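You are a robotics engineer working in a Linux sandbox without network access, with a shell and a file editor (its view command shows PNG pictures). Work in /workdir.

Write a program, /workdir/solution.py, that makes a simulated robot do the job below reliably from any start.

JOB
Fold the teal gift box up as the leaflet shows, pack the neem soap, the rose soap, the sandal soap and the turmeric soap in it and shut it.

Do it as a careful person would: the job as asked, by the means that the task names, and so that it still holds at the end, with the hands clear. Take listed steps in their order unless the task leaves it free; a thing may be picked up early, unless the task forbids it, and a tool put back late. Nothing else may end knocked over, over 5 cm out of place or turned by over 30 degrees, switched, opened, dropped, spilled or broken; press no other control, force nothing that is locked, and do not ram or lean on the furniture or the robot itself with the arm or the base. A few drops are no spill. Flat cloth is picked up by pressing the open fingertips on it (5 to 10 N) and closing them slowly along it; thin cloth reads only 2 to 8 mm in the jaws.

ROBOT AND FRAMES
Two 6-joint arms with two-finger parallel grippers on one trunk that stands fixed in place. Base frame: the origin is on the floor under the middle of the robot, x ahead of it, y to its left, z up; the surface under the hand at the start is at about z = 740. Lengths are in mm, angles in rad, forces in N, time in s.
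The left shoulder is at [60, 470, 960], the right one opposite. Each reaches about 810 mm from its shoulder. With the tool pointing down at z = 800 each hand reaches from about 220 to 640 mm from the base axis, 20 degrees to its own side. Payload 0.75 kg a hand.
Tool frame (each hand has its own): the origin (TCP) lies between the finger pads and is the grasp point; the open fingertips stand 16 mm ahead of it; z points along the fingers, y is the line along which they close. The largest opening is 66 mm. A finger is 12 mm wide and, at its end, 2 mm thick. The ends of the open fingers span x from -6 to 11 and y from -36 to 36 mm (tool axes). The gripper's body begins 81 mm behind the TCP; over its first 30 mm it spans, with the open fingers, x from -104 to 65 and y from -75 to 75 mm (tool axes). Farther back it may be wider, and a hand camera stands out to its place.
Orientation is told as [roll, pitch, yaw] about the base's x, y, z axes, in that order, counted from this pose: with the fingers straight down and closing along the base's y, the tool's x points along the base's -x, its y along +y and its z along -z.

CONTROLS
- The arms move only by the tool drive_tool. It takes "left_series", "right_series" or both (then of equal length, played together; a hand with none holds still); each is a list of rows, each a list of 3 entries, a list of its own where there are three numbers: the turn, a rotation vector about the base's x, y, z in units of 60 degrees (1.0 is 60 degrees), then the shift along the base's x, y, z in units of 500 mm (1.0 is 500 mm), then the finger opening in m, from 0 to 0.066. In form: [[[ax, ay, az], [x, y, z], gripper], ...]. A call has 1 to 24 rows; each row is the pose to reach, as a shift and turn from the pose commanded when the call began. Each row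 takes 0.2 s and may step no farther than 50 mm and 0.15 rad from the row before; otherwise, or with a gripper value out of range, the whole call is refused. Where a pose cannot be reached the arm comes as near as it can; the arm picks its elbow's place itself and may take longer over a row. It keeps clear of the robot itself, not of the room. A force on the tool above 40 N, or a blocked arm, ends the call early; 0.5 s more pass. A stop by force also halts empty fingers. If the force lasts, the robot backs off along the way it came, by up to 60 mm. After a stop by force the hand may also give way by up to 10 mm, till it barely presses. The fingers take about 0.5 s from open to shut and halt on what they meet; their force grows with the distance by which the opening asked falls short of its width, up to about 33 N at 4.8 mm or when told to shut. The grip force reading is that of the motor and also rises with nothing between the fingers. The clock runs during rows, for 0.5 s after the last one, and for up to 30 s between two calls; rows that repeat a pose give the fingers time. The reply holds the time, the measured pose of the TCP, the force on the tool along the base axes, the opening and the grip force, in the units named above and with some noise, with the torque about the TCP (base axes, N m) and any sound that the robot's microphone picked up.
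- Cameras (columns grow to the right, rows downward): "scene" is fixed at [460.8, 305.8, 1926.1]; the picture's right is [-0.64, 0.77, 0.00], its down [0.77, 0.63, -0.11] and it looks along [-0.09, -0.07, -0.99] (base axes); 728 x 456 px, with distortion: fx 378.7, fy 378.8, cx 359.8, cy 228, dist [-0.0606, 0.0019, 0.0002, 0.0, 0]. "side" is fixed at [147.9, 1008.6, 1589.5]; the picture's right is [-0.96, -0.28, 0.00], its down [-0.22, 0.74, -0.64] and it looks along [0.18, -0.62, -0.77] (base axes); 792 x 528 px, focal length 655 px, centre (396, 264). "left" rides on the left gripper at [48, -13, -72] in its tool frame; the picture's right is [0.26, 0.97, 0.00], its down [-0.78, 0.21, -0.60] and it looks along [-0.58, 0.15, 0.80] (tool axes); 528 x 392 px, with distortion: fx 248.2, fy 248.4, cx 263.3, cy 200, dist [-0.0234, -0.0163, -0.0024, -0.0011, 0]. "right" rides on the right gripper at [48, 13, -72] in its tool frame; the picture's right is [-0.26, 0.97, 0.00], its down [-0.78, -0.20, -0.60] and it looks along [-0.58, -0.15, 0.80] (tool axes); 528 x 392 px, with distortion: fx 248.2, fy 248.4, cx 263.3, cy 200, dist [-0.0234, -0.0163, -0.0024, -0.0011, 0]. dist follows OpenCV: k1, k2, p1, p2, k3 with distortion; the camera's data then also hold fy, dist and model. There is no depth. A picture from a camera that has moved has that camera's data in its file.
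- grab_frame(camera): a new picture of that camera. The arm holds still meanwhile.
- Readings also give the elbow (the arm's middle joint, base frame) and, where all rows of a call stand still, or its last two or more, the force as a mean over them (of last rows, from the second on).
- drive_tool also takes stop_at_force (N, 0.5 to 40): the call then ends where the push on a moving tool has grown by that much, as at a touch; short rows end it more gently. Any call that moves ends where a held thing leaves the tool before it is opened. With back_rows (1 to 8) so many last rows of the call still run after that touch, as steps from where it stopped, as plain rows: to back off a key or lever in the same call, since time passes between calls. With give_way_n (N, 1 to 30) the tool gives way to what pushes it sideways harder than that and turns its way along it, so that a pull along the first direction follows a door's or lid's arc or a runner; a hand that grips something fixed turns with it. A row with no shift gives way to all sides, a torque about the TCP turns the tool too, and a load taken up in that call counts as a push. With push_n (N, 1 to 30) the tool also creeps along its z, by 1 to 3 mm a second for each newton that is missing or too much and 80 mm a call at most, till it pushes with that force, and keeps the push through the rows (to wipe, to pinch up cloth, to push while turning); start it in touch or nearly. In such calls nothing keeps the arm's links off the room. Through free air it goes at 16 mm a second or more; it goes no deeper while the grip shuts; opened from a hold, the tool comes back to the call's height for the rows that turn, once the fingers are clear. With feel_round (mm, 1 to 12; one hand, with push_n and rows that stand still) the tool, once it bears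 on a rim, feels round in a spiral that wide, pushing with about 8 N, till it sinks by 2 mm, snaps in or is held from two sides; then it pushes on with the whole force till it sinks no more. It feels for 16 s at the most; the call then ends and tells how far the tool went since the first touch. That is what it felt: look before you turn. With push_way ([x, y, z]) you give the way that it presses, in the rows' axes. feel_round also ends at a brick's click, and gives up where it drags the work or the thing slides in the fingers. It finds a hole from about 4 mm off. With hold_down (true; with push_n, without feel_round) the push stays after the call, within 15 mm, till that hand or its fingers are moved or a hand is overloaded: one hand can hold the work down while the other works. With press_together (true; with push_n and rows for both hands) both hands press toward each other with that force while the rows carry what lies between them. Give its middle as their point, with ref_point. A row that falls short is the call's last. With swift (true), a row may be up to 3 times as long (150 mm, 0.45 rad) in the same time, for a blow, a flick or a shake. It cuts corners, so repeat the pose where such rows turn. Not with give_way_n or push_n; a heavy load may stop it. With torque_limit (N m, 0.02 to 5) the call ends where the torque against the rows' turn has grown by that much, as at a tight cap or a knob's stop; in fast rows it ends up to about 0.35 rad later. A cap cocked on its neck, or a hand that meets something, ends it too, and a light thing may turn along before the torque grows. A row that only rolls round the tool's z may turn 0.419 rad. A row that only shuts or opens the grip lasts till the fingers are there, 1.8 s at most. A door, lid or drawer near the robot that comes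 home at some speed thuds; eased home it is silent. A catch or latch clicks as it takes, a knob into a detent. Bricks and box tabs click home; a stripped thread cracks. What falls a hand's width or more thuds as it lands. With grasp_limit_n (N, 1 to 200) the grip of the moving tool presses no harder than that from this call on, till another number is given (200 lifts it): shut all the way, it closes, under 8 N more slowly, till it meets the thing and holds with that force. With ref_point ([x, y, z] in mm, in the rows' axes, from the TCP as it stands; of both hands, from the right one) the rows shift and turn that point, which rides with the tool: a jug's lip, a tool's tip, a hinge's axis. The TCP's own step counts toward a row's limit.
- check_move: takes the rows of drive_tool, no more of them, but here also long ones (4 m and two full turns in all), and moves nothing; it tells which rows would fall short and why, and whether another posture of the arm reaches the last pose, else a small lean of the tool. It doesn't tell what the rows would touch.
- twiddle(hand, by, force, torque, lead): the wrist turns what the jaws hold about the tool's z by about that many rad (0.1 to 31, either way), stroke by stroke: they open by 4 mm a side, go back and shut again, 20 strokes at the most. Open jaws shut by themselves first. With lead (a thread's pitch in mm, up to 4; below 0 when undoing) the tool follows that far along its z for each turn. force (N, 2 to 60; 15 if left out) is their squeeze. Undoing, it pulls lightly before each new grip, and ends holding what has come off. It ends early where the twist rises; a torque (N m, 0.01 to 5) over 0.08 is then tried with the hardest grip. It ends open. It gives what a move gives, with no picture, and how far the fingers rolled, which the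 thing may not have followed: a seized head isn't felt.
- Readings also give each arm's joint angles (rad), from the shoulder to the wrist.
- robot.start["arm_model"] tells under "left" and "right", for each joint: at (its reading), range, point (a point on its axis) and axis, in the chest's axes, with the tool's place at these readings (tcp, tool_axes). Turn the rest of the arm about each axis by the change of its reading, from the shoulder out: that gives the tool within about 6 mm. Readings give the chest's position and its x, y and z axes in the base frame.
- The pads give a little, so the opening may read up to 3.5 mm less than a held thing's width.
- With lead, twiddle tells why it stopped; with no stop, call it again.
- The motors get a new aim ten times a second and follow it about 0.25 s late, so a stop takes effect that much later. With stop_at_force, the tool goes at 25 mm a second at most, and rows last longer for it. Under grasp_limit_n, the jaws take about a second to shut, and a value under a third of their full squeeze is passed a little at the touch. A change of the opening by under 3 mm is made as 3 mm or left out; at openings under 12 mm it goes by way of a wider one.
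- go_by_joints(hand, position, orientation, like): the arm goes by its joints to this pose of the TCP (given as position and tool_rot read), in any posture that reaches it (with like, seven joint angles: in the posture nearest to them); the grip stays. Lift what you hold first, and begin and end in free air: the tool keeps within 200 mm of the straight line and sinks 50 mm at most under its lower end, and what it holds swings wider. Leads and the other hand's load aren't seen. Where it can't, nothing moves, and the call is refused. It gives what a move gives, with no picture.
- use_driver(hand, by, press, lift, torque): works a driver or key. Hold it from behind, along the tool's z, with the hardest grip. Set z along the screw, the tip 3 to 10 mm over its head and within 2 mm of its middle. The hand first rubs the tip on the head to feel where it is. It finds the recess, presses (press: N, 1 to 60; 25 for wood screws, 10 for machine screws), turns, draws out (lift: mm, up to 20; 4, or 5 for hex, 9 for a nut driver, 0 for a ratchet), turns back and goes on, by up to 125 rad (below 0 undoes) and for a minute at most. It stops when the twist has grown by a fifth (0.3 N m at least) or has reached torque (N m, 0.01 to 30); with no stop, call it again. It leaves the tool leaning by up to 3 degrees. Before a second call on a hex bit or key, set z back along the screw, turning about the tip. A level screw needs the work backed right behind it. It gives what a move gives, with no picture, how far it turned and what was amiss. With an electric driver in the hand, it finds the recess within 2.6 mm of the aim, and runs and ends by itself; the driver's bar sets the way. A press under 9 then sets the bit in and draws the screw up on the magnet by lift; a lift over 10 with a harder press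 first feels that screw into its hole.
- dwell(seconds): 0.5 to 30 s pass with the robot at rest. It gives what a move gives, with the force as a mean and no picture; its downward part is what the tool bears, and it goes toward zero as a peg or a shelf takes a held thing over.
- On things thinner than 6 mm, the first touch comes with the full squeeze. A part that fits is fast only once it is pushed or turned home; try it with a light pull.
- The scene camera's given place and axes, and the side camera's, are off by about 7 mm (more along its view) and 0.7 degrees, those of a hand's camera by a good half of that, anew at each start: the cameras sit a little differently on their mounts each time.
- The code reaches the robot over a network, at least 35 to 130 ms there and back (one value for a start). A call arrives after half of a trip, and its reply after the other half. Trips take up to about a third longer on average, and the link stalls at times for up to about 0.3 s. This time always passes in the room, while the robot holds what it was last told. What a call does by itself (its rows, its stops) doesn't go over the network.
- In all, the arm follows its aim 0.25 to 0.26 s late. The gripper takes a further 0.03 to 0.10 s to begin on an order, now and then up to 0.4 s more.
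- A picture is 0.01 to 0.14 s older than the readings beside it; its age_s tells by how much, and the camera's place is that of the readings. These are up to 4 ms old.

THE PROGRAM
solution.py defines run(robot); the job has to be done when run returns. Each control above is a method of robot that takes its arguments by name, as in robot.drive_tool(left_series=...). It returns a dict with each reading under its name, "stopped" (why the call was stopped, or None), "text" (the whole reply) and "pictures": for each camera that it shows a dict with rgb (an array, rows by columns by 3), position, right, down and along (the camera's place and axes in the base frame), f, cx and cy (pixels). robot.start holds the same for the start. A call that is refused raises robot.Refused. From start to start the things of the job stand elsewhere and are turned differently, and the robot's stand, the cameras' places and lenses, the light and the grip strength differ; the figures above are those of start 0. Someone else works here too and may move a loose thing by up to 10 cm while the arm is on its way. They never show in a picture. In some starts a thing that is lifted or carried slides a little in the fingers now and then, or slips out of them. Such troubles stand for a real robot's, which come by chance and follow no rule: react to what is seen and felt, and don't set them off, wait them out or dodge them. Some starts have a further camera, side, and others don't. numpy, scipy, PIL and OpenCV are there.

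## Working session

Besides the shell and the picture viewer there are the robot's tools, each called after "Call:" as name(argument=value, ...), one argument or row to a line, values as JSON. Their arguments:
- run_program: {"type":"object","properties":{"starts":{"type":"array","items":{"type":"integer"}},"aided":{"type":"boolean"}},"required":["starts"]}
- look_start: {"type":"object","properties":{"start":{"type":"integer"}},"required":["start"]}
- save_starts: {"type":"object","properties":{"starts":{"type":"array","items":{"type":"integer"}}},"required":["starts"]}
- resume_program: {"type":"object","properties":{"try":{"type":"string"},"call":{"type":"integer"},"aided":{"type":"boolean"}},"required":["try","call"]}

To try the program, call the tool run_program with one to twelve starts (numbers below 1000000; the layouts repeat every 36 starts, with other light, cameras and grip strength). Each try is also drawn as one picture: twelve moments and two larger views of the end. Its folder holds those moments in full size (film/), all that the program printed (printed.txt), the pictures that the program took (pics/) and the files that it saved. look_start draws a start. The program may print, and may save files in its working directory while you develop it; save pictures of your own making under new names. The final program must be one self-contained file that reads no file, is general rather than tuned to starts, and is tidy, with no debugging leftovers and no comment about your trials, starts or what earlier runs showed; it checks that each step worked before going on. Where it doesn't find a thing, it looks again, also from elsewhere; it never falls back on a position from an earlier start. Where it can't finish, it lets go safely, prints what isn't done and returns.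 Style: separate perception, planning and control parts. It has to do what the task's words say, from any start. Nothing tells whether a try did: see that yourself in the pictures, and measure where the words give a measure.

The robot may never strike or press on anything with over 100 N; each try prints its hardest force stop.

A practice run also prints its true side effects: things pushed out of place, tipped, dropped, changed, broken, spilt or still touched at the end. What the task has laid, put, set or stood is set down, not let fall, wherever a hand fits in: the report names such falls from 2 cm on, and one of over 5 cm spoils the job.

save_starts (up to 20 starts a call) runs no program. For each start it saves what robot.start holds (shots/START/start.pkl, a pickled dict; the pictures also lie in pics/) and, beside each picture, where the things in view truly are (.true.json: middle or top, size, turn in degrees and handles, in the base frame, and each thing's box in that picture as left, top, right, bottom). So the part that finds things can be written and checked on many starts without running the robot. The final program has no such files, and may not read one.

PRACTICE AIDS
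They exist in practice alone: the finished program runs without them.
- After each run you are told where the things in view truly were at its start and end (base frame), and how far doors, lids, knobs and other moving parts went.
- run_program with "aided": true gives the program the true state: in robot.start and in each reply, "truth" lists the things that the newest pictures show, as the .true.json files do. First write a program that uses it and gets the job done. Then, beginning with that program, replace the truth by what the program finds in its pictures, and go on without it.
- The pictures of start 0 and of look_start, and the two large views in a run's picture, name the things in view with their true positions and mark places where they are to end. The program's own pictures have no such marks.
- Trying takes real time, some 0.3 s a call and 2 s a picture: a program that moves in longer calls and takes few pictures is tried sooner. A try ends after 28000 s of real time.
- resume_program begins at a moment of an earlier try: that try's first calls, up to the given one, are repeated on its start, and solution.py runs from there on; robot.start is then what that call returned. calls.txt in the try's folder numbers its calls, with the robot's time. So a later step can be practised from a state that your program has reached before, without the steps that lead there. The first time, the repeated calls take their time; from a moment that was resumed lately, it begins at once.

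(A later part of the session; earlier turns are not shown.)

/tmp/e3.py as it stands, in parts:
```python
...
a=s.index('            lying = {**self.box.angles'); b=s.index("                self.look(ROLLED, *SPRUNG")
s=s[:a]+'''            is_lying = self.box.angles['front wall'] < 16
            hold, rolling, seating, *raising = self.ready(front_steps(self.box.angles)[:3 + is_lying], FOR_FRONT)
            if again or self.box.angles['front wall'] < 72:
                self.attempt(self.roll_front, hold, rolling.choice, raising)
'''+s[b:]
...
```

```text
start 1014: the program ran to its end; ended at 1624 s after 822 calls; force stops 1, the hardest at 45 N; side effects: none; picture: runs/104_start1014/film.png
truly, at the start (base frame, mm): teal gift box middle [270.0, 233.0, 741.0], turned -90.0 degrees; neem soap middle [317.0, -147.0, 754.0], turned 54.0 degrees; teal gift box inside top [272.0, 233.0, 743.0], turned -90.0 degrees; rose soap middle [382.0, -199.0, 754.0], turned 49.0 degrees; sandal soap middle [381.0, -66.0, 754.0], turned 47.0 degrees; turmeric soap middle [447.0, -118.0, 754.0], turned 53.0 degrees; guest soap tray middle [382.0, -133.0, 747.0], turned -39.0 degrees; teal gift box right back ear middle [360.0, 107.0, 741.0], turned to 0.0 degrees (shut 90.0, open 0.0); teal gift box right side middle [270.0, 107.0, 741.0], turned to 0.0 degrees (shut 90.0, open 0.0); teal gift box back wall middle [361.0, 232.0, 741.0], turned to -0.0 degrees (shut 90.0, open 0.0); teal gift box right lid wing middle [449.0, 117.0, 741.0], turned to 0.0 degrees (shut 90.0, open 0.0); teal gift box lid middle [446.0, 232.0, 741.0], turned to -0.0 degrees (shut 90.0, open 0.0); teal gift box right front ear middle [177.0, 108.0, 741.0], turned to -0.0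 degrees (shut 90.0, open 0.0); teal gift box front wall middle [179.0, 233.0, 741.0], turned to -0.0 degrees (shut 90.0, open 0.0); teal gift box wall top middle [152.0, 233.0, 741.0], turned to -0.0 degrees (shut 90.0, open 0.0); teal gift box left back ear middle [361.0, 358.0, 741.0], turned to 0.0 degrees (shut 90.0, open 0.0)
truly, at the end (base frame, mm): teal gift box middle [390.0, 118.0, 741.0], turned -19.0 degrees; neem soap middle [344.0, 106.0, 753.0], turned -22.0 degrees; teal gift box inside top [390.0, 120.0, 743.0], turned -19.0 degrees; rose soap middle [423.0, 84.0, 753.0], turned 160.0 degrees; sandal soap middle [363.0, 156.0, 753.0], turned 157.0 degrees; turmeric soap middle [438.0, 138.0, 753.0], turned 162.0 degrees; guest soap tray middle [380.0, -133.0, 747.0], turned -39.0 degrees; teal gift box left back ear middle [340.0, 203.0, 766.0], turned to 89.4 degrees (shut 90.0, open 0.0); teal gift box left lid wing middle [299.0, 154.0, 772.0], turned to 87.7 degrees (shut 90.0, open 0.0); teal gift box left side middle [293.0, 152.0, 766.0], turned to 89.4 degrees (shut 90.0, open 0.0); teal gift box back wall middle [412.0, 182.0, 766.0], turned to 87.4 degrees (shut 90.0, open 0.0); teal gift box lid middle [392.0, 125.0, 789.0], turned to 92.6 degrees (shut 90.0, open 0.0); box leaflet middle [520.0, 665.0, 873.0], turned -90.0 degrees; teal gift box left front ear middle [300.0, 82.0, 766.0], turned to 89.6 degrees (shut 90.0, open 0.0)
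truly, parts that move: teal gift box right back ear turns from 90 (shut) to 0 (open) degrees: 0 at the start, -26.2 to 147.8 on the way, 89.4 at the end; teal gift box right side turns from 90 (shut) to 0 (open) degrees: 0 at the start, 0 to 145.6 on the way, 89.4 at the end; teal gift box back wall turns from 90 (shut) to 0 (open) degrees: -0 at the start, -0.6 to 90.5 on the way, 87.4 at the end; teal gift box right lid wing turns from 90 (shut) to 0 (open) degrees: 0 at the start, 0 to 155.4 on the way, 92.4 at the end; teal gift box lid turns from 90 (shut) to 0 (open) degrees: -0 at the start, -0.2 to 92.6 on the way, 92.6 at the end; teal gift box right front ear turns from 90 (shut) to 0 (open) degrees: -0 at the start, -26.3 to 148.2 on the way, 89.6 at the end; teal gift box front wall turns from 90 (shut) to 0 (open) degrees: -0 at the start, -1.4 to 90.5 on the way, 89.4 at the end; teal gift box wall top turns from 90 (shut) to 0 (open) degrees: -0 at the start, -0.1 to 104.4 on the way, 91.8 at the end
The box is folded, packed and shut.

start 1015: the program ran to its end; ended at 1446 s after 705 calls; force stops 0; side effects: none; picture: runs/104_start1015/film.png
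truly, at the start (base frame, mm): teal gift box middle [345.0, 65.0, 741.0], turned -79.0 degrees; neem soap middle [372.0, -197.0, 754.0], turned 9.0 degrees; teal gift box inside top [346.0, 66.0, 743.0], turned -79.0 degrees; rose soap middle [382.0, -280.0, 754.0], turned 4.0 degrees; sandal soap middle [476.0, -185.0, 754.0], turned 2.0 degrees; turmeric soap middle [485.0, -269.0, 754.0], turned 8.0 degrees; teal gift box back wall middle [434.0, 82.0, 741.0], turned to -0.0 degrees (shut 90.0, open 0.0); teal gift box front wall middle [255.0, 48.0, 741.0], turned to -0.0 degrees (shut 90.0, open 0.0); teal gift box left side middle [321.0, 189.0, 741.0], turned to 0.0 degrees (shut 90.0, open 0.0); teal gift box wall top middle [229.0, 43.0, 741.0], turned to -0.0 degrees (shut 90.0, open 0.0); teal gift box right side middle [368.0, -58.0, 741.0], turned to 0.0 degrees (shut 90.0, open 0.0); teal gift box left back ear middle [410.0, 205.0, 741.0], turned to 0.0 degrees (shut 90.0, open 0.0); teal gift box inner wall middle [202.0, 38.0, 741.0], turned to -0.0 degrees (shut 90.0, open 0.0); guest soap tray middle [429.0, -233.0, 747.0], turned -84.0 degrees; teal gift box left front ear middle [230.0, 171.0, 741.0], turned to -0.0 degrees (shut 90.0, open 0.0); teal gift box right back ear middle [457.0, -41.0, 741.0], turned to 0.0 degrees (shut 90.0, open 0.0)
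truly, at the end (base frame, mm): teal gift box middle [397.0, -12.0, 741.0], turned 4.0 degrees; neem soap middle [357.0, -33.0, 753.0], turned 2.0 degrees; teal gift box inside top [397.0, -10.0, 743.0], turned 4.0 degrees; rose soap middle [439.0, -30.0, 753.0], turned -177.0 degrees; sandal soap middle [354.0, 19.0, 753.0], turned -176.0 degrees; turmeric soap middle [434.0, 23.0, 753.0], turned -176.0 degrees; guest soap tray middle [427.0, -250.0, 747.0], turned -83.0 degrees; teal gift box wall top middle [401.0, -75.0, 789.0], turned to 92.8 degrees (shut 90.0, open 0.0); teal gift box front wall middle [402.0, -79.0, 766.0], turned to 89.4 degrees (shut 90.0, open 0.0); teal gift box right front ear middle [474.0, -71.0, 766.0], turned to 89.6 degrees (shut 90.0, open 0.0); teal gift box inner wall middle [401.0, -72.0, 766.0], turned to 86.3 degrees (shut 90.0, open 0.0); teal gift box lid flap middle [401.0, -68.0, 769.0], turned to 89.8 degrees (shut 90.0, open 0.0); teal gift box left front ear middle [329.0, -80.0, 766.0], turned to 89.6 degrees (shut 90.0, open 0.0); teal gift box lid middle [397.0, -7.0, 789.0], turned to 90.3 degrees (shut 90.0, open 0.0); teal gift box right lid wing middle [494.0, -4.0, 771.0], turned to 90.8 degrees (shut 90.0, open 0.0); teal gift box right side middle [499.0, -6.0, 766.0], turned to 89.7 degrees (shut 90.0, open 0.0)
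truly, parts that move: teal gift box back wall turns from 90 (shut) to 0 (open) degrees: -0 at the start, -2.2 to 90.5 on the way, 90.3 at the end; teal gift box front wall turns from 90 (shut) to 0 (open) degrees: -0 at the start, -1.2 to 90.5 on the way, 89.4 at the end; teal gift box left side turns from 90 (shut) to 0 (open) degrees: 0 at the start, 0 to 146.8 on the way, 89.5 at the end; teal gift box wall top turns from 90 (shut) to 0 (open) degrees: -0 at the start, -0.2 to 106.4 on the way, 92.8 at the end; teal gift box right side turns from 90 (shut) to 0 (open) degrees: 0 at the start, 0 to 146.7 on the way, 89.7 at the end; teal gift box left back ear turns from 90 (shut) to 0 (open) degrees: 0 at the start, -28.5 to 151.7 on the way, 89.8 at the end; teal gift box inner wall turns from 90 (shut) to 0 (open) degrees: -0 at the start, -2.7 to 110.3 on the way, 86.3 at the end; teal gift box left front ear turns from 90 (shut) to 0 (open) degrees: -0 at the start, -28.5 to 151.7 on the way, 89.6 at the end
The box is folded, packed and shut.

start 1016: the program ran to its end; ended at 1506 s after 731 calls; force stops 0; side effects: none; picture: runs/104_start1016/film.png
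truly, at the start (base frame, mm): teal gift box middle [321.0, 195.0, 741.0], turned -96.0 degrees; neem soap middle [416.0, -124.0, 754.0], turned -113.0 degrees; teal gift box inside top [322.0, 195.0, 743.0], turned -96.0 degrees; rose soap middle [340.0, -88.0, 754.0], turned -118.0 degrees; sandal soap middle [370.0, -218.0, 754.0], turned -120.0 degrees; turmeric soap middle [295.0, -181.0, 754.0], turned -114.0 degrees; teal gift box right side middle [308.0, 70.0, 741.0], turned to 0.0 degrees (shut 90.0, open 0.0); teal gift box back wall middle [411.0, 186.0, 741.0], turned to -0.0 degrees (shut 90.0, open 0.0); teal gift box right back ear middle [398.0, 61.0, 741.0], turned to 0.0 degrees (shut 90.0, open 0.0); guest soap tray middle [355.0, -153.0, 747.0], turned 154.0 degrees; teal gift box front wall middle [230.0, 204.0, 741.0], turned to -0.0 degrees (shut 90.0, open 0.0); teal gift box right front ear middle [216.0, 79.0, 741.0], turned to -0.0 degrees (shut 90.0, open 0.0); teal gift box wall top middle [203.0, 206.0, 741.0], turned to -0.0 degrees (shut 90.0, open 0.0); teal gift box lid middle [496.0, 177.0, 741.0], turned to -0.0 degrees (shut 90.0, open 0.0); teal gift box right lid wing middle [488.0, 63.0, 741.0], turned to 0.0 degrees (shut 90.0, open 0.0); teal gift box inner wall middle [176.0, 209.0, 741.0], turned to -0.0 degrees (shut 90.0, open 0.0)
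truly, at the end (base frame, mm): teal gift box middle [393.0, 76.0, 741.0], turned 3.0 degrees; neem soap middle [350.0, 57.0, 753.0], turned -177.0 degrees; teal gift box inside top [393.0, 78.0, 743.0], turned 3.0 degrees; rose soap middle [434.0, 59.0, 753.0], turned 2.0 degrees; sandal soap middle [347.0, 110.0, 753.0], turned 2.0 degrees; turmeric soap middle [432.0, 113.0, 753.0], turned 3.0 degrees; guest soap tray middle [356.0, -161.0, 747.0], turned 154.0 degrees; teal gift box left back ear middle [316.0, 136.0, 766.0], turned to 89.4 degrees (shut 90.0, open 0.0); teal gift box back wall middle [390.0, 144.0, 766.0], turned to 87.4 degrees (shut 90.0, open 0.0); box leaflet middle [533.0, 616.0, 873.0], turned -91.0 degrees; teal gift box wall top middle [396.0, 13.0, 789.0], turned to 90.8 degrees (shut 90.0, open 0.0); teal gift box lid middle [393.0, 83.0, 789.0], turned to 92.6 degrees (shut 90.0, open 0.0); teal gift box left lid wing middle [295.0, 76.0, 772.0], turned to 87.7 degrees (shut 90.0, open 0.0); teal gift box right back ear middle [465.0, 143.0, 766.0], turned to 89.4 degrees (shut 90.0, open 0.0)
truly, parts that move: teal gift box right side turns from 90 (shut) to 0 (open) degrees: 0 at the start, 0 to 147.2 on the way, 89.3 at the end; teal gift box back wall turns from 90 (shut) to 0 (open) degrees: -0 at the start, -2 to 90.5 on the way, 87.4 at the end; teal gift box right back ear turns from 90 (shut) to 0 (open) degrees: 0 at the start, -29.6 to 145.6 on the way, 89.4 at the end; teal gift box front wall turns from 90 (shut) to 0 (open) degrees: -0 at the start, -1.7 to 90.5 on the way, 89.4 at the end; teal gift box right front ear turns from 90 (shut) to 0 (open) degrees: -0 at the start, -29.7 to 148.5 on the way, 89.6 at the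 end; teal gift box wall top turns from 90 (shut) to 0 (open) degrees: -0 at the start, -0.1 to 109.4 on the way, 90.8 at the end; teal gift box lid turns from 90 (shut) to 0 (open) degrees: -0 at the start, -0.1 to 92.7 on the way, 92.6 at the end; teal gift box right lid wing turns from 90 (shut) to 0 (open) degrees: 0 at the start, 0 to 156.7 on the way, 91.6 at the end
The box is folded, packed and shut.

start 1017: the program ran to its end; ended at 1472 s after 725 calls; force stops 0; side effects: none; picture: runs/104_start1017/film.png
truly, at the start (base frame, mm): teal gift box middle [342.0, 49.0, 741.0], turned -95.0 degrees; neem soap middle [480.0, -239.0, 754.0], turned -100.0 degrees; teal gift box inside top [344.0, 49.0, 743.0], turned -95.0 degrees; rose soap middle [399.0, -220.0, 754.0], turned -105.0 degrees; sandal soap middle [457.0, -340.0, 754.0], turned -107.0 degrees; turmeric soap middle [375.0, -321.0, 754.0], turned -101.0 degrees; teal gift box front wall middle [252.0, 56.0, 741.0], turned to -0.0 degrees (shut 90.0, open 0.0); teal gift box right front ear middle [239.0, -68.0, 741.0], turned to -0.0 degrees (shut 90.0, open 0.0); teal gift box right side middle [331.0, -76.0, 741.0], turned to 0.0 degrees (shut 90.0, open 0.0); guest soap tray middle [428.0, -280.0, 747.0], turned 167.0 degrees; teal gift box wall top middle [224.0, 59.0, 741.0], turned to -0.0 degrees (shut 90.0, open 0.0); teal gift box inner wall middle [198.0, 61.0, 741.0], turned to 0.0 degrees (shut 90.0, open 0.0); teal gift box back wall middle [433.0, 41.0, 741.0], turned to 0.0 degrees (shut 90.0, open 0.0); teal gift box right back ear middle [421.0, -84.0, 741.0], turned to 0.0 degrees (shut 90.0, open 0.0); teal gift box left front ear middle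 [261.0, 182.0, 741.0], turned to -0.0 degrees (shut 90.0, open 0.0); teal gift box left side middle [353.0, 174.0, 741.0], turned to -0.0 degrees (shut 90.0, open 0.0)
truly, at the end (base frame, mm): teal gift box middle [362.0, -13.0, 741.0], turned 12.0 degrees; neem soap middle [322.0, -35.0, 753.0], turned -169.0 degrees; teal gift box inside top [361.0, -11.0, 743.0], turned 12.0 degrees; rose soap middle [402.0, -23.0, 753.0], turned 12.0 degrees; sandal soap middle [314.0, 16.0, 753.0], turned -169.0 degrees; turmeric soap middle [396.0, 30.0, 753.0], turned 12.0 degrees; guest soap tray middle [428.0, -284.0, 747.0], turned 166.0 degrees; teal gift box wall top middle [375.0, -75.0, 790.0], turned to 89.9 degrees (shut 90.0, open 0.0); teal gift box front wall middle [376.0, -78.0, 766.0], turned to 89.4 degrees (shut 90.0, open 0.0); teal gift box inner wall middle [374.0, -71.0, 766.0], turned to 89.3 degrees (shut 90.0, open 0.0); teal gift box lid flap middle [374.0, -68.0, 769.0], turned to 90.3 degrees (shut 90.0, open 0.0); teal gift box left front ear middle [304.0, -90.0, 766.0], turned to 89.6 degrees (shut 90.0, open 0.0); box leaflet middle [581.0, 515.0, 873.0], turned -89.0 degrees; teal gift box lid middle [361.0, -8.0, 789.0], turned to 89.9 degrees (shut 90.0, open 0.0); teal gift box right lid wing middle [456.0, 10.0, 771.0], turned to 89.6 degrees (shut 90.0, open 0.0); teal gift box right side middle [461.0, 9.0, 766.0], turned to 89.6 degrees (shut 90.0, open 0.0)
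truly, parts that move: teal gift box front wall turns from 90 (shut) to 0 (open) degrees: -0 at the start, -0.6 to 90.5 on the way, 89.4 at the end; teal gift box right front ear turns from 90 (shut) to 0 (open) degrees: -0 at the start, -27.9 to 149.4 on the way, 89.6 at the end; teal gift box right side turns from 90 (shut) to 0 (open) degrees: 0 at the start, 0 to 146.5 on the way, 89.6 at the end; teal gift box wall top turns from 90 (shut) to 0 (open) degrees: -0 at the start, -0.2 to 106.5 on the way, 89.9 at the end; teal gift box inner wall turns from 90 (shut) to 0 (open) degrees: 0 at the start, -2.8 to 110.6 on the way, 89.3 at the end; teal gift box back wall turns from 90 (shut) to 0 (open) degrees: 0 at the start, -0.5 to 90.5 on the way, 90.2 at the end; teal gift box right back ear turns from 90 (shut) to 0 (open) degrees: 0 at the start, -27.9 to 147.3 on the way, 89.6 at the end; teal gift box left front ear turns from 90 (shut) to 0 (open) degrees: -0 at the start, -11.4 to 151.3 on the way, 89.6 at the end
The box is folded, packed and shut.

start 1018: the program ran to its end; ended at 1615 s after 784 calls; force stops 0; side effects: none; picture: runs/104_start1018/film.png
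truly, at the start (base frame, mm): teal gift box middle [274.0, 34.0, 741.0], turned -83.0 degrees; neem soap middle [313.0, -264.0, 754.0], turned 48.0 degrees; teal gift box inside top [275.0, 34.0, 743.0], turned -83.0 degrees; rose soap middle [373.0, -323.0, 754.0], turned 43.0 degrees; sandal soap middle [387.0, -190.0, 754.0], turned 41.0 degrees; turmeric soap middle [446.0, -249.0, 754.0], turned 47.0 degrees; teal gift box back wall middle [364.0, 45.0, 741.0], turned to -0.0 degrees (shut 90.0, open 0.0); guest soap tray middle [380.0, -257.0, 747.0], turned -45.0 degrees; teal gift box right side middle [289.0, -91.0, 741.0], turned to 0.0 degrees (shut 90.0, open 0.0); teal gift box front wall middle [183.0, 23.0, 741.0], turned to -0.0 degrees (shut 90.0, open 0.0); teal gift box right back ear middle [379.0, -79.0, 741.0], turned to 0.0 degrees (shut 90.0, open 0.0); teal gift box wall top middle [156.0, 19.0, 741.0], turned to -0.0 degrees (shut 90.0, open 0.0); teal gift box left side middle [258.0, 159.0, 741.0], turned to 0.0 degrees (shut 90.0, open 0.0); teal gift box lid middle [448.0, 56.0, 741.0], turned to -0.0 degrees (shut 90.0, open 0.0); teal gift box right front ear middle [198.0, -102.0, 741.0], turned to -0.0 degrees (shut 90.0, open 0.0); teal gift box left back ear middle [347.0, 170.0, 741.0], turned to 0.0 degrees (shut 90.0, open 0.0)
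truly, at the end (base frame, mm): teal gift box middle [403.0, 3.0, 741.0], turned -7.0 degrees; neem soap middle [356.0, -8.0, 753.0], turned -7.0 degrees; teal gift box inside top [403.0, 5.0, 743.0], turned -7.0 degrees; rose soap middle [439.0, -20.0, 753.0], turned 174.0 degrees; sandal soap middle [368.0, 43.0, 753.0], turned 174.0 degrees; turmeric soap middle [444.0, 33.0, 753.0], turned 173.0 degrees; guest soap tray middle [377.0, -259.0, 747.0], turned -45.0 degrees; teal gift box right front ear middle [467.0, -69.0, 766.0], turned to 89.6 degrees (shut 90.0, open 0.0); teal gift box wall top middle [395.0, -60.0, 789.0], turned to 92.5 degrees (shut 90.0, open 0.0); teal gift box front wall middle [395.0, -63.0, 766.0], turned to 89.4 degrees (shut 90.0, open 0.0); teal gift box inner wall middle [395.0, -56.0, 766.0], turned to 86.7 degrees (shut 90.0, open 0.0); teal gift box lid flap middle [396.0, -53.0, 767.0], turned to 88.2 degrees (shut 90.0, open 0.0); teal gift box right side middle [504.0, -9.0, 766.0], turned to 89.5 degrees (shut 90.0, open 0.0); teal gift box right lid wing middle [499.0, -6.0, 770.0], turned to 90.3 degrees (shut 90.0, open 0.0); teal gift box lid middle [403.0, 8.0, 788.0], turned to 91.9 degrees (shut 90.0, open 0.0); box leaflet middle [630.0, 511.0, 873.0], turned -80.0 degrees
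truly, parts that move: teal gift box back wall turns from 90 (shut) to 0 (open) degrees: -0 at the start, -1.7 to 90.5 on the way, 89.9 at the end; teal gift box right side turns from 90 (shut) to 0 (open) degrees: 0 at the start, 0 to 143.7 on the way, 89.5 at the end; teal gift box front wall turns from 90 (shut) to 0 (open) degrees: -0 at the start, -1.2 to 90.5 on the way, 89.4 at the end; teal gift box right back ear turns from 90 (shut) to 0 (open) degrees: 0 at the start, -21.2 to 147.9 on the way, 89.9 at the end; teal gift box wall top turns from 90 (shut) to 0 (open) degrees: -0 at the start, -0.2 to 109 on the way, 92.5 at the end; teal gift box left side turns from 90 (shut) to 0 (open) degrees: 0 at the start, 0 to 147 on the way, 89.5 at the end; teal gift box lid turns from 90 (shut) to 0 (open) degrees: -0 at the start, -0.6 to 91.9 on the way, 91.9 at the end; teal gift box right front ear turns from 90 (shut) to 0 (open) degrees: -0 at the start, -21.2 to 148 on the way, 89.6 at the end
The box is folded, packed and shut.

start 1019: the program ran to its end; ended at 1450 s after 712 calls; force stops 1, the hardest at 40 N; side effects: none; picture: runs/104_start1019/film.png
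truly, at the start (base frame, mm): teal gift box middle [308.0, 143.0, 741.0], turned -101.0 degrees; neem soap middle [352.0, -230.0, 754.0], turned 102.0 degrees; teal gift box inside top [310.0, 143.0, 743.0], turned -101.0 degrees; rose soap middle [435.0, -217.0, 754.0], turned 97.0 degrees; sandal soap middle [336.0, -127.0, 754.0], turned 95.0 degrees; turmeric soap middle [419.0, -114.0, 754.0], turned 101.0 degrees; teal gift box back wall middle [397.0, 125.0, 741.0], turned to -0.0 degrees (shut 90.0, open 0.0); teal gift box right side middle [283.0, 20.0, 741.0], turned to 0.0 degrees (shut 90.0, open 0.0); teal gift box front wall middle [219.0, 161.0, 741.0], turned to -0.0 degrees (shut 90.0, open 0.0); teal gift box right back ear middle [372.0, 2.0, 741.0], turned to 0.0 degrees (shut 90.0, open 0.0); guest soap tray middle [386.0, -172.0, 747.0], turned 9.0 degrees; teal gift box left side middle [333.0, 266.0, 741.0], turned to 0.0 degrees (shut 90.0, open 0.0); teal gift box lid middle [481.0, 109.0, 741.0], turned to -0.0 degrees (shut 90.0, open 0.0); teal gift box wall top middle [192.0, 167.0, 741.0], turned to -0.0 degrees (shut 90.0, open 0.0); teal gift box left back ear middle [421.0, 248.0, 741.0], turned to 0.0 degrees (shut 90.0, open 0.0); teal gift box right front ear middle [193.0, 38.0, 741.0], turned to -0.0 degrees (shut 90.0, open 0.0)
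truly, at the end (base frame, mm): teal gift box middle [378.0, 41.0, 741.0], turned 15.0 degrees; neem soap middle [348.0, 13.0, 753.0], turned 15.0 degrees; teal gift box inside top [378.0, 43.0, 743.0], turned 15.0 degrees; rose soap middle [422.0, 34.0, 753.0], turned -165.0 degrees; sandal soap middle [328.0, 62.0, 753.0], turned -166.0 degrees; turmeric soap middle [408.0, 85.0, 753.0], turned -164.0 degrees; guest soap tray middle [385.0, -180.0, 747.0], turned 8.0 degrees; teal gift box wall top middle [395.0, -20.0, 789.0], turned to 91.8 degrees (shut 90.0, open 0.0); box leaflet middle [527.0, 615.0, 873.0], turned -90.0 degrees; teal gift box front wall middle [396.0, -24.0, 766.0], turned to 89.4 degrees (shut 90.0, open 0.0); teal gift box inner wall middle [394.0, -17.0, 766.0], turned to 87.3 degrees (shut 90.0, open 0.0); teal gift box left front ear middle [325.0, -39.0, 766.0], turned to 89.6 degrees (shut 90.0, open 0.0); teal gift box lid flap middle [393.0, -12.0, 770.0], turned to 87.2 degrees (shut 90.0, open 0.0); teal gift box back wall middle [360.0, 106.0, 766.0], turned to 87.7 degrees (shut 90.0, open 0.0); teal gift box left back ear middle [289.0, 82.0, 766.0], turned to 89.4 degrees (shut 90.0, open 0.0); teal gift box right back ear middle [434.0, 122.0, 766.0], turned to 89.4 degrees (shut 90.0, open 0.0)
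truly, parts that move: teal gift box back wall turns from 90 (shut) to 0 (open) degrees: -0 at the start, -2.1 to 90.5 on the way, 87.7 at the end; teal gift box right side turns from 90 (shut) to 0 (open) degrees: 0 at the start, 0 to 143.4 on the way, 89.5 at the end; teal gift box front wall turns from 90 (shut) to 0 (open) degrees: -0 at the start, -0.5 to 90.5 on the way, 89.4 at the end; teal gift box right back ear turns from 90 (shut) to 0 (open) degrees: 0 at the start, -20.2 to 149.1 on the way, 89.4 at the end; teal gift box left side turns from 90 (shut) to 0 (open) degrees: 0 at the start, 0 to 144.5 on the way, 89.4 at the end; teal gift box lid turns from 90 (shut) to 0 (open) degrees: -0 at the start, -0.1 to 92.4 on the way, 92.4 at the end; teal gift box wall top turns from 90 (shut) to 0 (open) degrees: -0 at the start, -0.1 to 106.9 on the way, 91.8 at the end; teal gift box left back ear turns from 90 (shut) to 0 (open) degrees: 0 at the start, -23.2 to 151.7 on the way, 89.4 at the end
The box is folded, packed and shut.
```

```bash
cd /workdir; md5sum solution.py; ls runs/104_start1008 runs/104_start1008/film; ls runs/104_start1008/pics | tail -6
python3 - <<'EOF'
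import glob,json,numpy as np,cv2
from PIL import Image,ImageDraw
tiles=[]
for s in range(1008,1020):
    d=f'/workdir/runs/104_start{s}/pics'
    row=[]
    for cam in ('left','right'):
        im=Image.open(sorted(glob.glob(f'{d}/*_{cam}.png'))[-1]).convert('RGB'); a=np.asarray(im).astype(float)
        t=((a@[-1,.5,.5])/(a.sum(2)+30)>.09).astype('uint8'); n,l,st,c=cv2.connectedComponentsWithStats(t)
        k=1+np.argmin([np.hypot(*(c[i]-(264,260)))+1000*(st[i,4]<500) for i in range(1,n)]); x,y=c[k]
        row.append(im.crop((int(x-85),int(y-65),int(x+85),int(y+65))).resize((255,195),Image.LANCZOS))
    t=Image.new('RGB',(510,195)); t.paste(row[0],(0,0)); t.paste(row[1],(255,0)); ImageDraw.Draw(t).text((3,3),str(s),fill=(255,255,0)); tiles.append(t)
m=Image.new('RGB',(1530,780))
for i,t in enumerate(tiles): m.paste(t,(i%3*510,i//3*195))
m.save('/tmp/ends.png')
EOF
```

```text
6710b7095918fde4d50fc5f24841efbb  solution.py
runs/104_start1008:
calls.txt
film
film.png
pics
printed.txt
solution.py

runs/104_start1008/film:
00_0s.png
01_379s.png
02_549s.png
03_788s.png
04_908s.png
05_1067s.png
06_1134s.png
07_1228s.png
08_1289s.png
09_1425s.png
10_1472s.png
11_1491s.png
758_scene.json
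758_scene.png
759_left.json
759_left.png
760_right.json
760_right.png
```

View /tmp/ends.png

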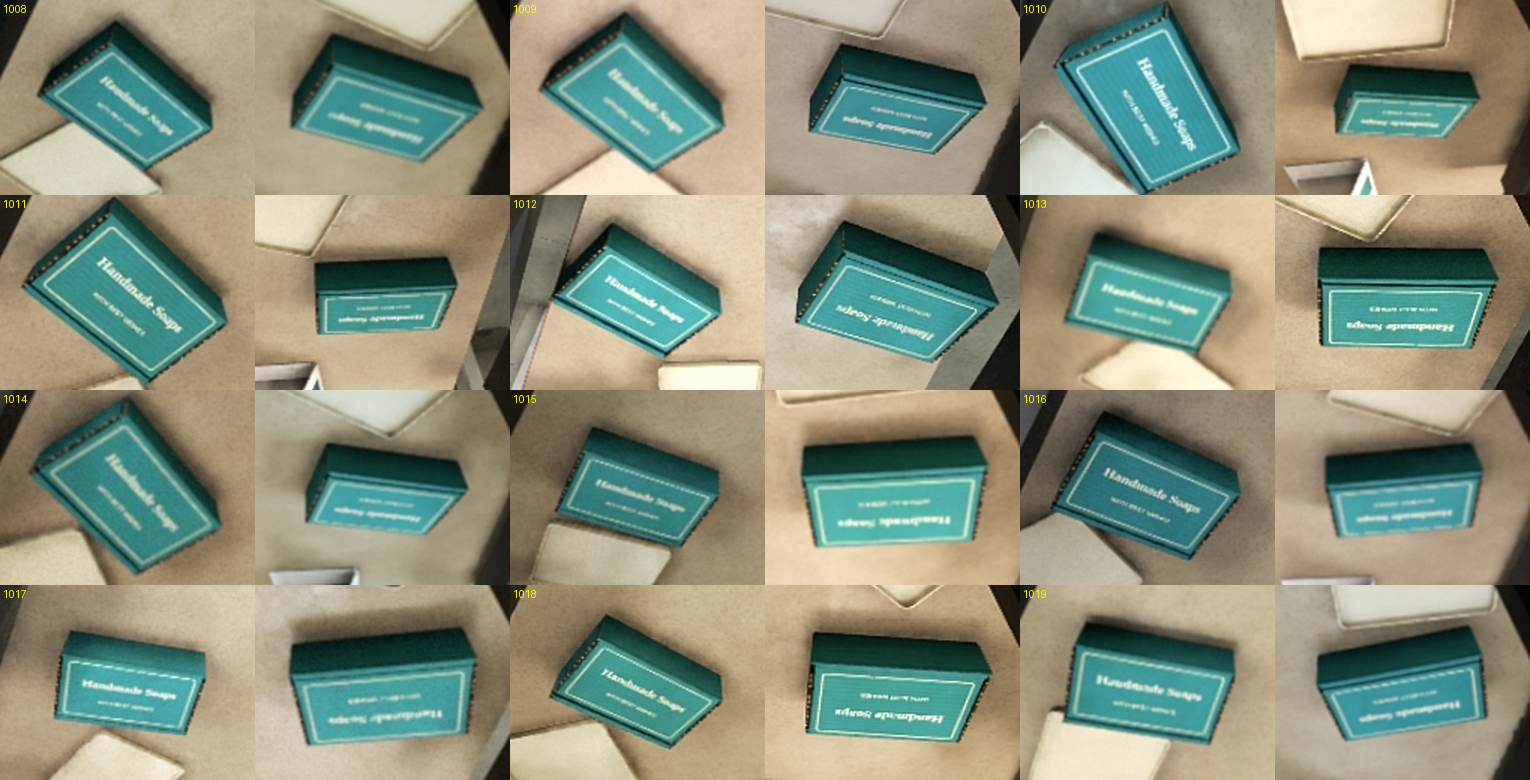

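```bash
cd /workdir; ls pics | head -30; ls runs | head -5; ls runs/00[1-4]*/ | head -60
```

```text
l0.png
l3.png
m.png
m_scene0.png
m_scene1.png
m_scene2.png
m_side0.png
m_side1.png
m_side2.png
t.png
top.png
003_start3
004_start10
004_start9
005_start9
006_start9
runs/003_start3/:
calls.txt
film
film.png
pics
printed.txt
solution.py

runs/004_start10/:
calls.txt
film
film.png
log.pkl
pics
printed.txt
solution.py

runs/004_start9/:
calls.txt
film
film.png
log.pkl
pics
printed.txt
solution.py
```

```bash
cd /workdir; python3 - <<'EOF'
from PIL import Image
for f in ('l0','l3','t'): print(f, Image.open(f'pics/{f}.png').size)
im=Image.open('pics/l3.png').convert('RGB'); im.thumbnail((1100,800)); im.save('/tmp/leaf.png')
EOF
```

```text
l0 (1155, 1428)
l3 (1155, 1428)
t (1152, 640)
```

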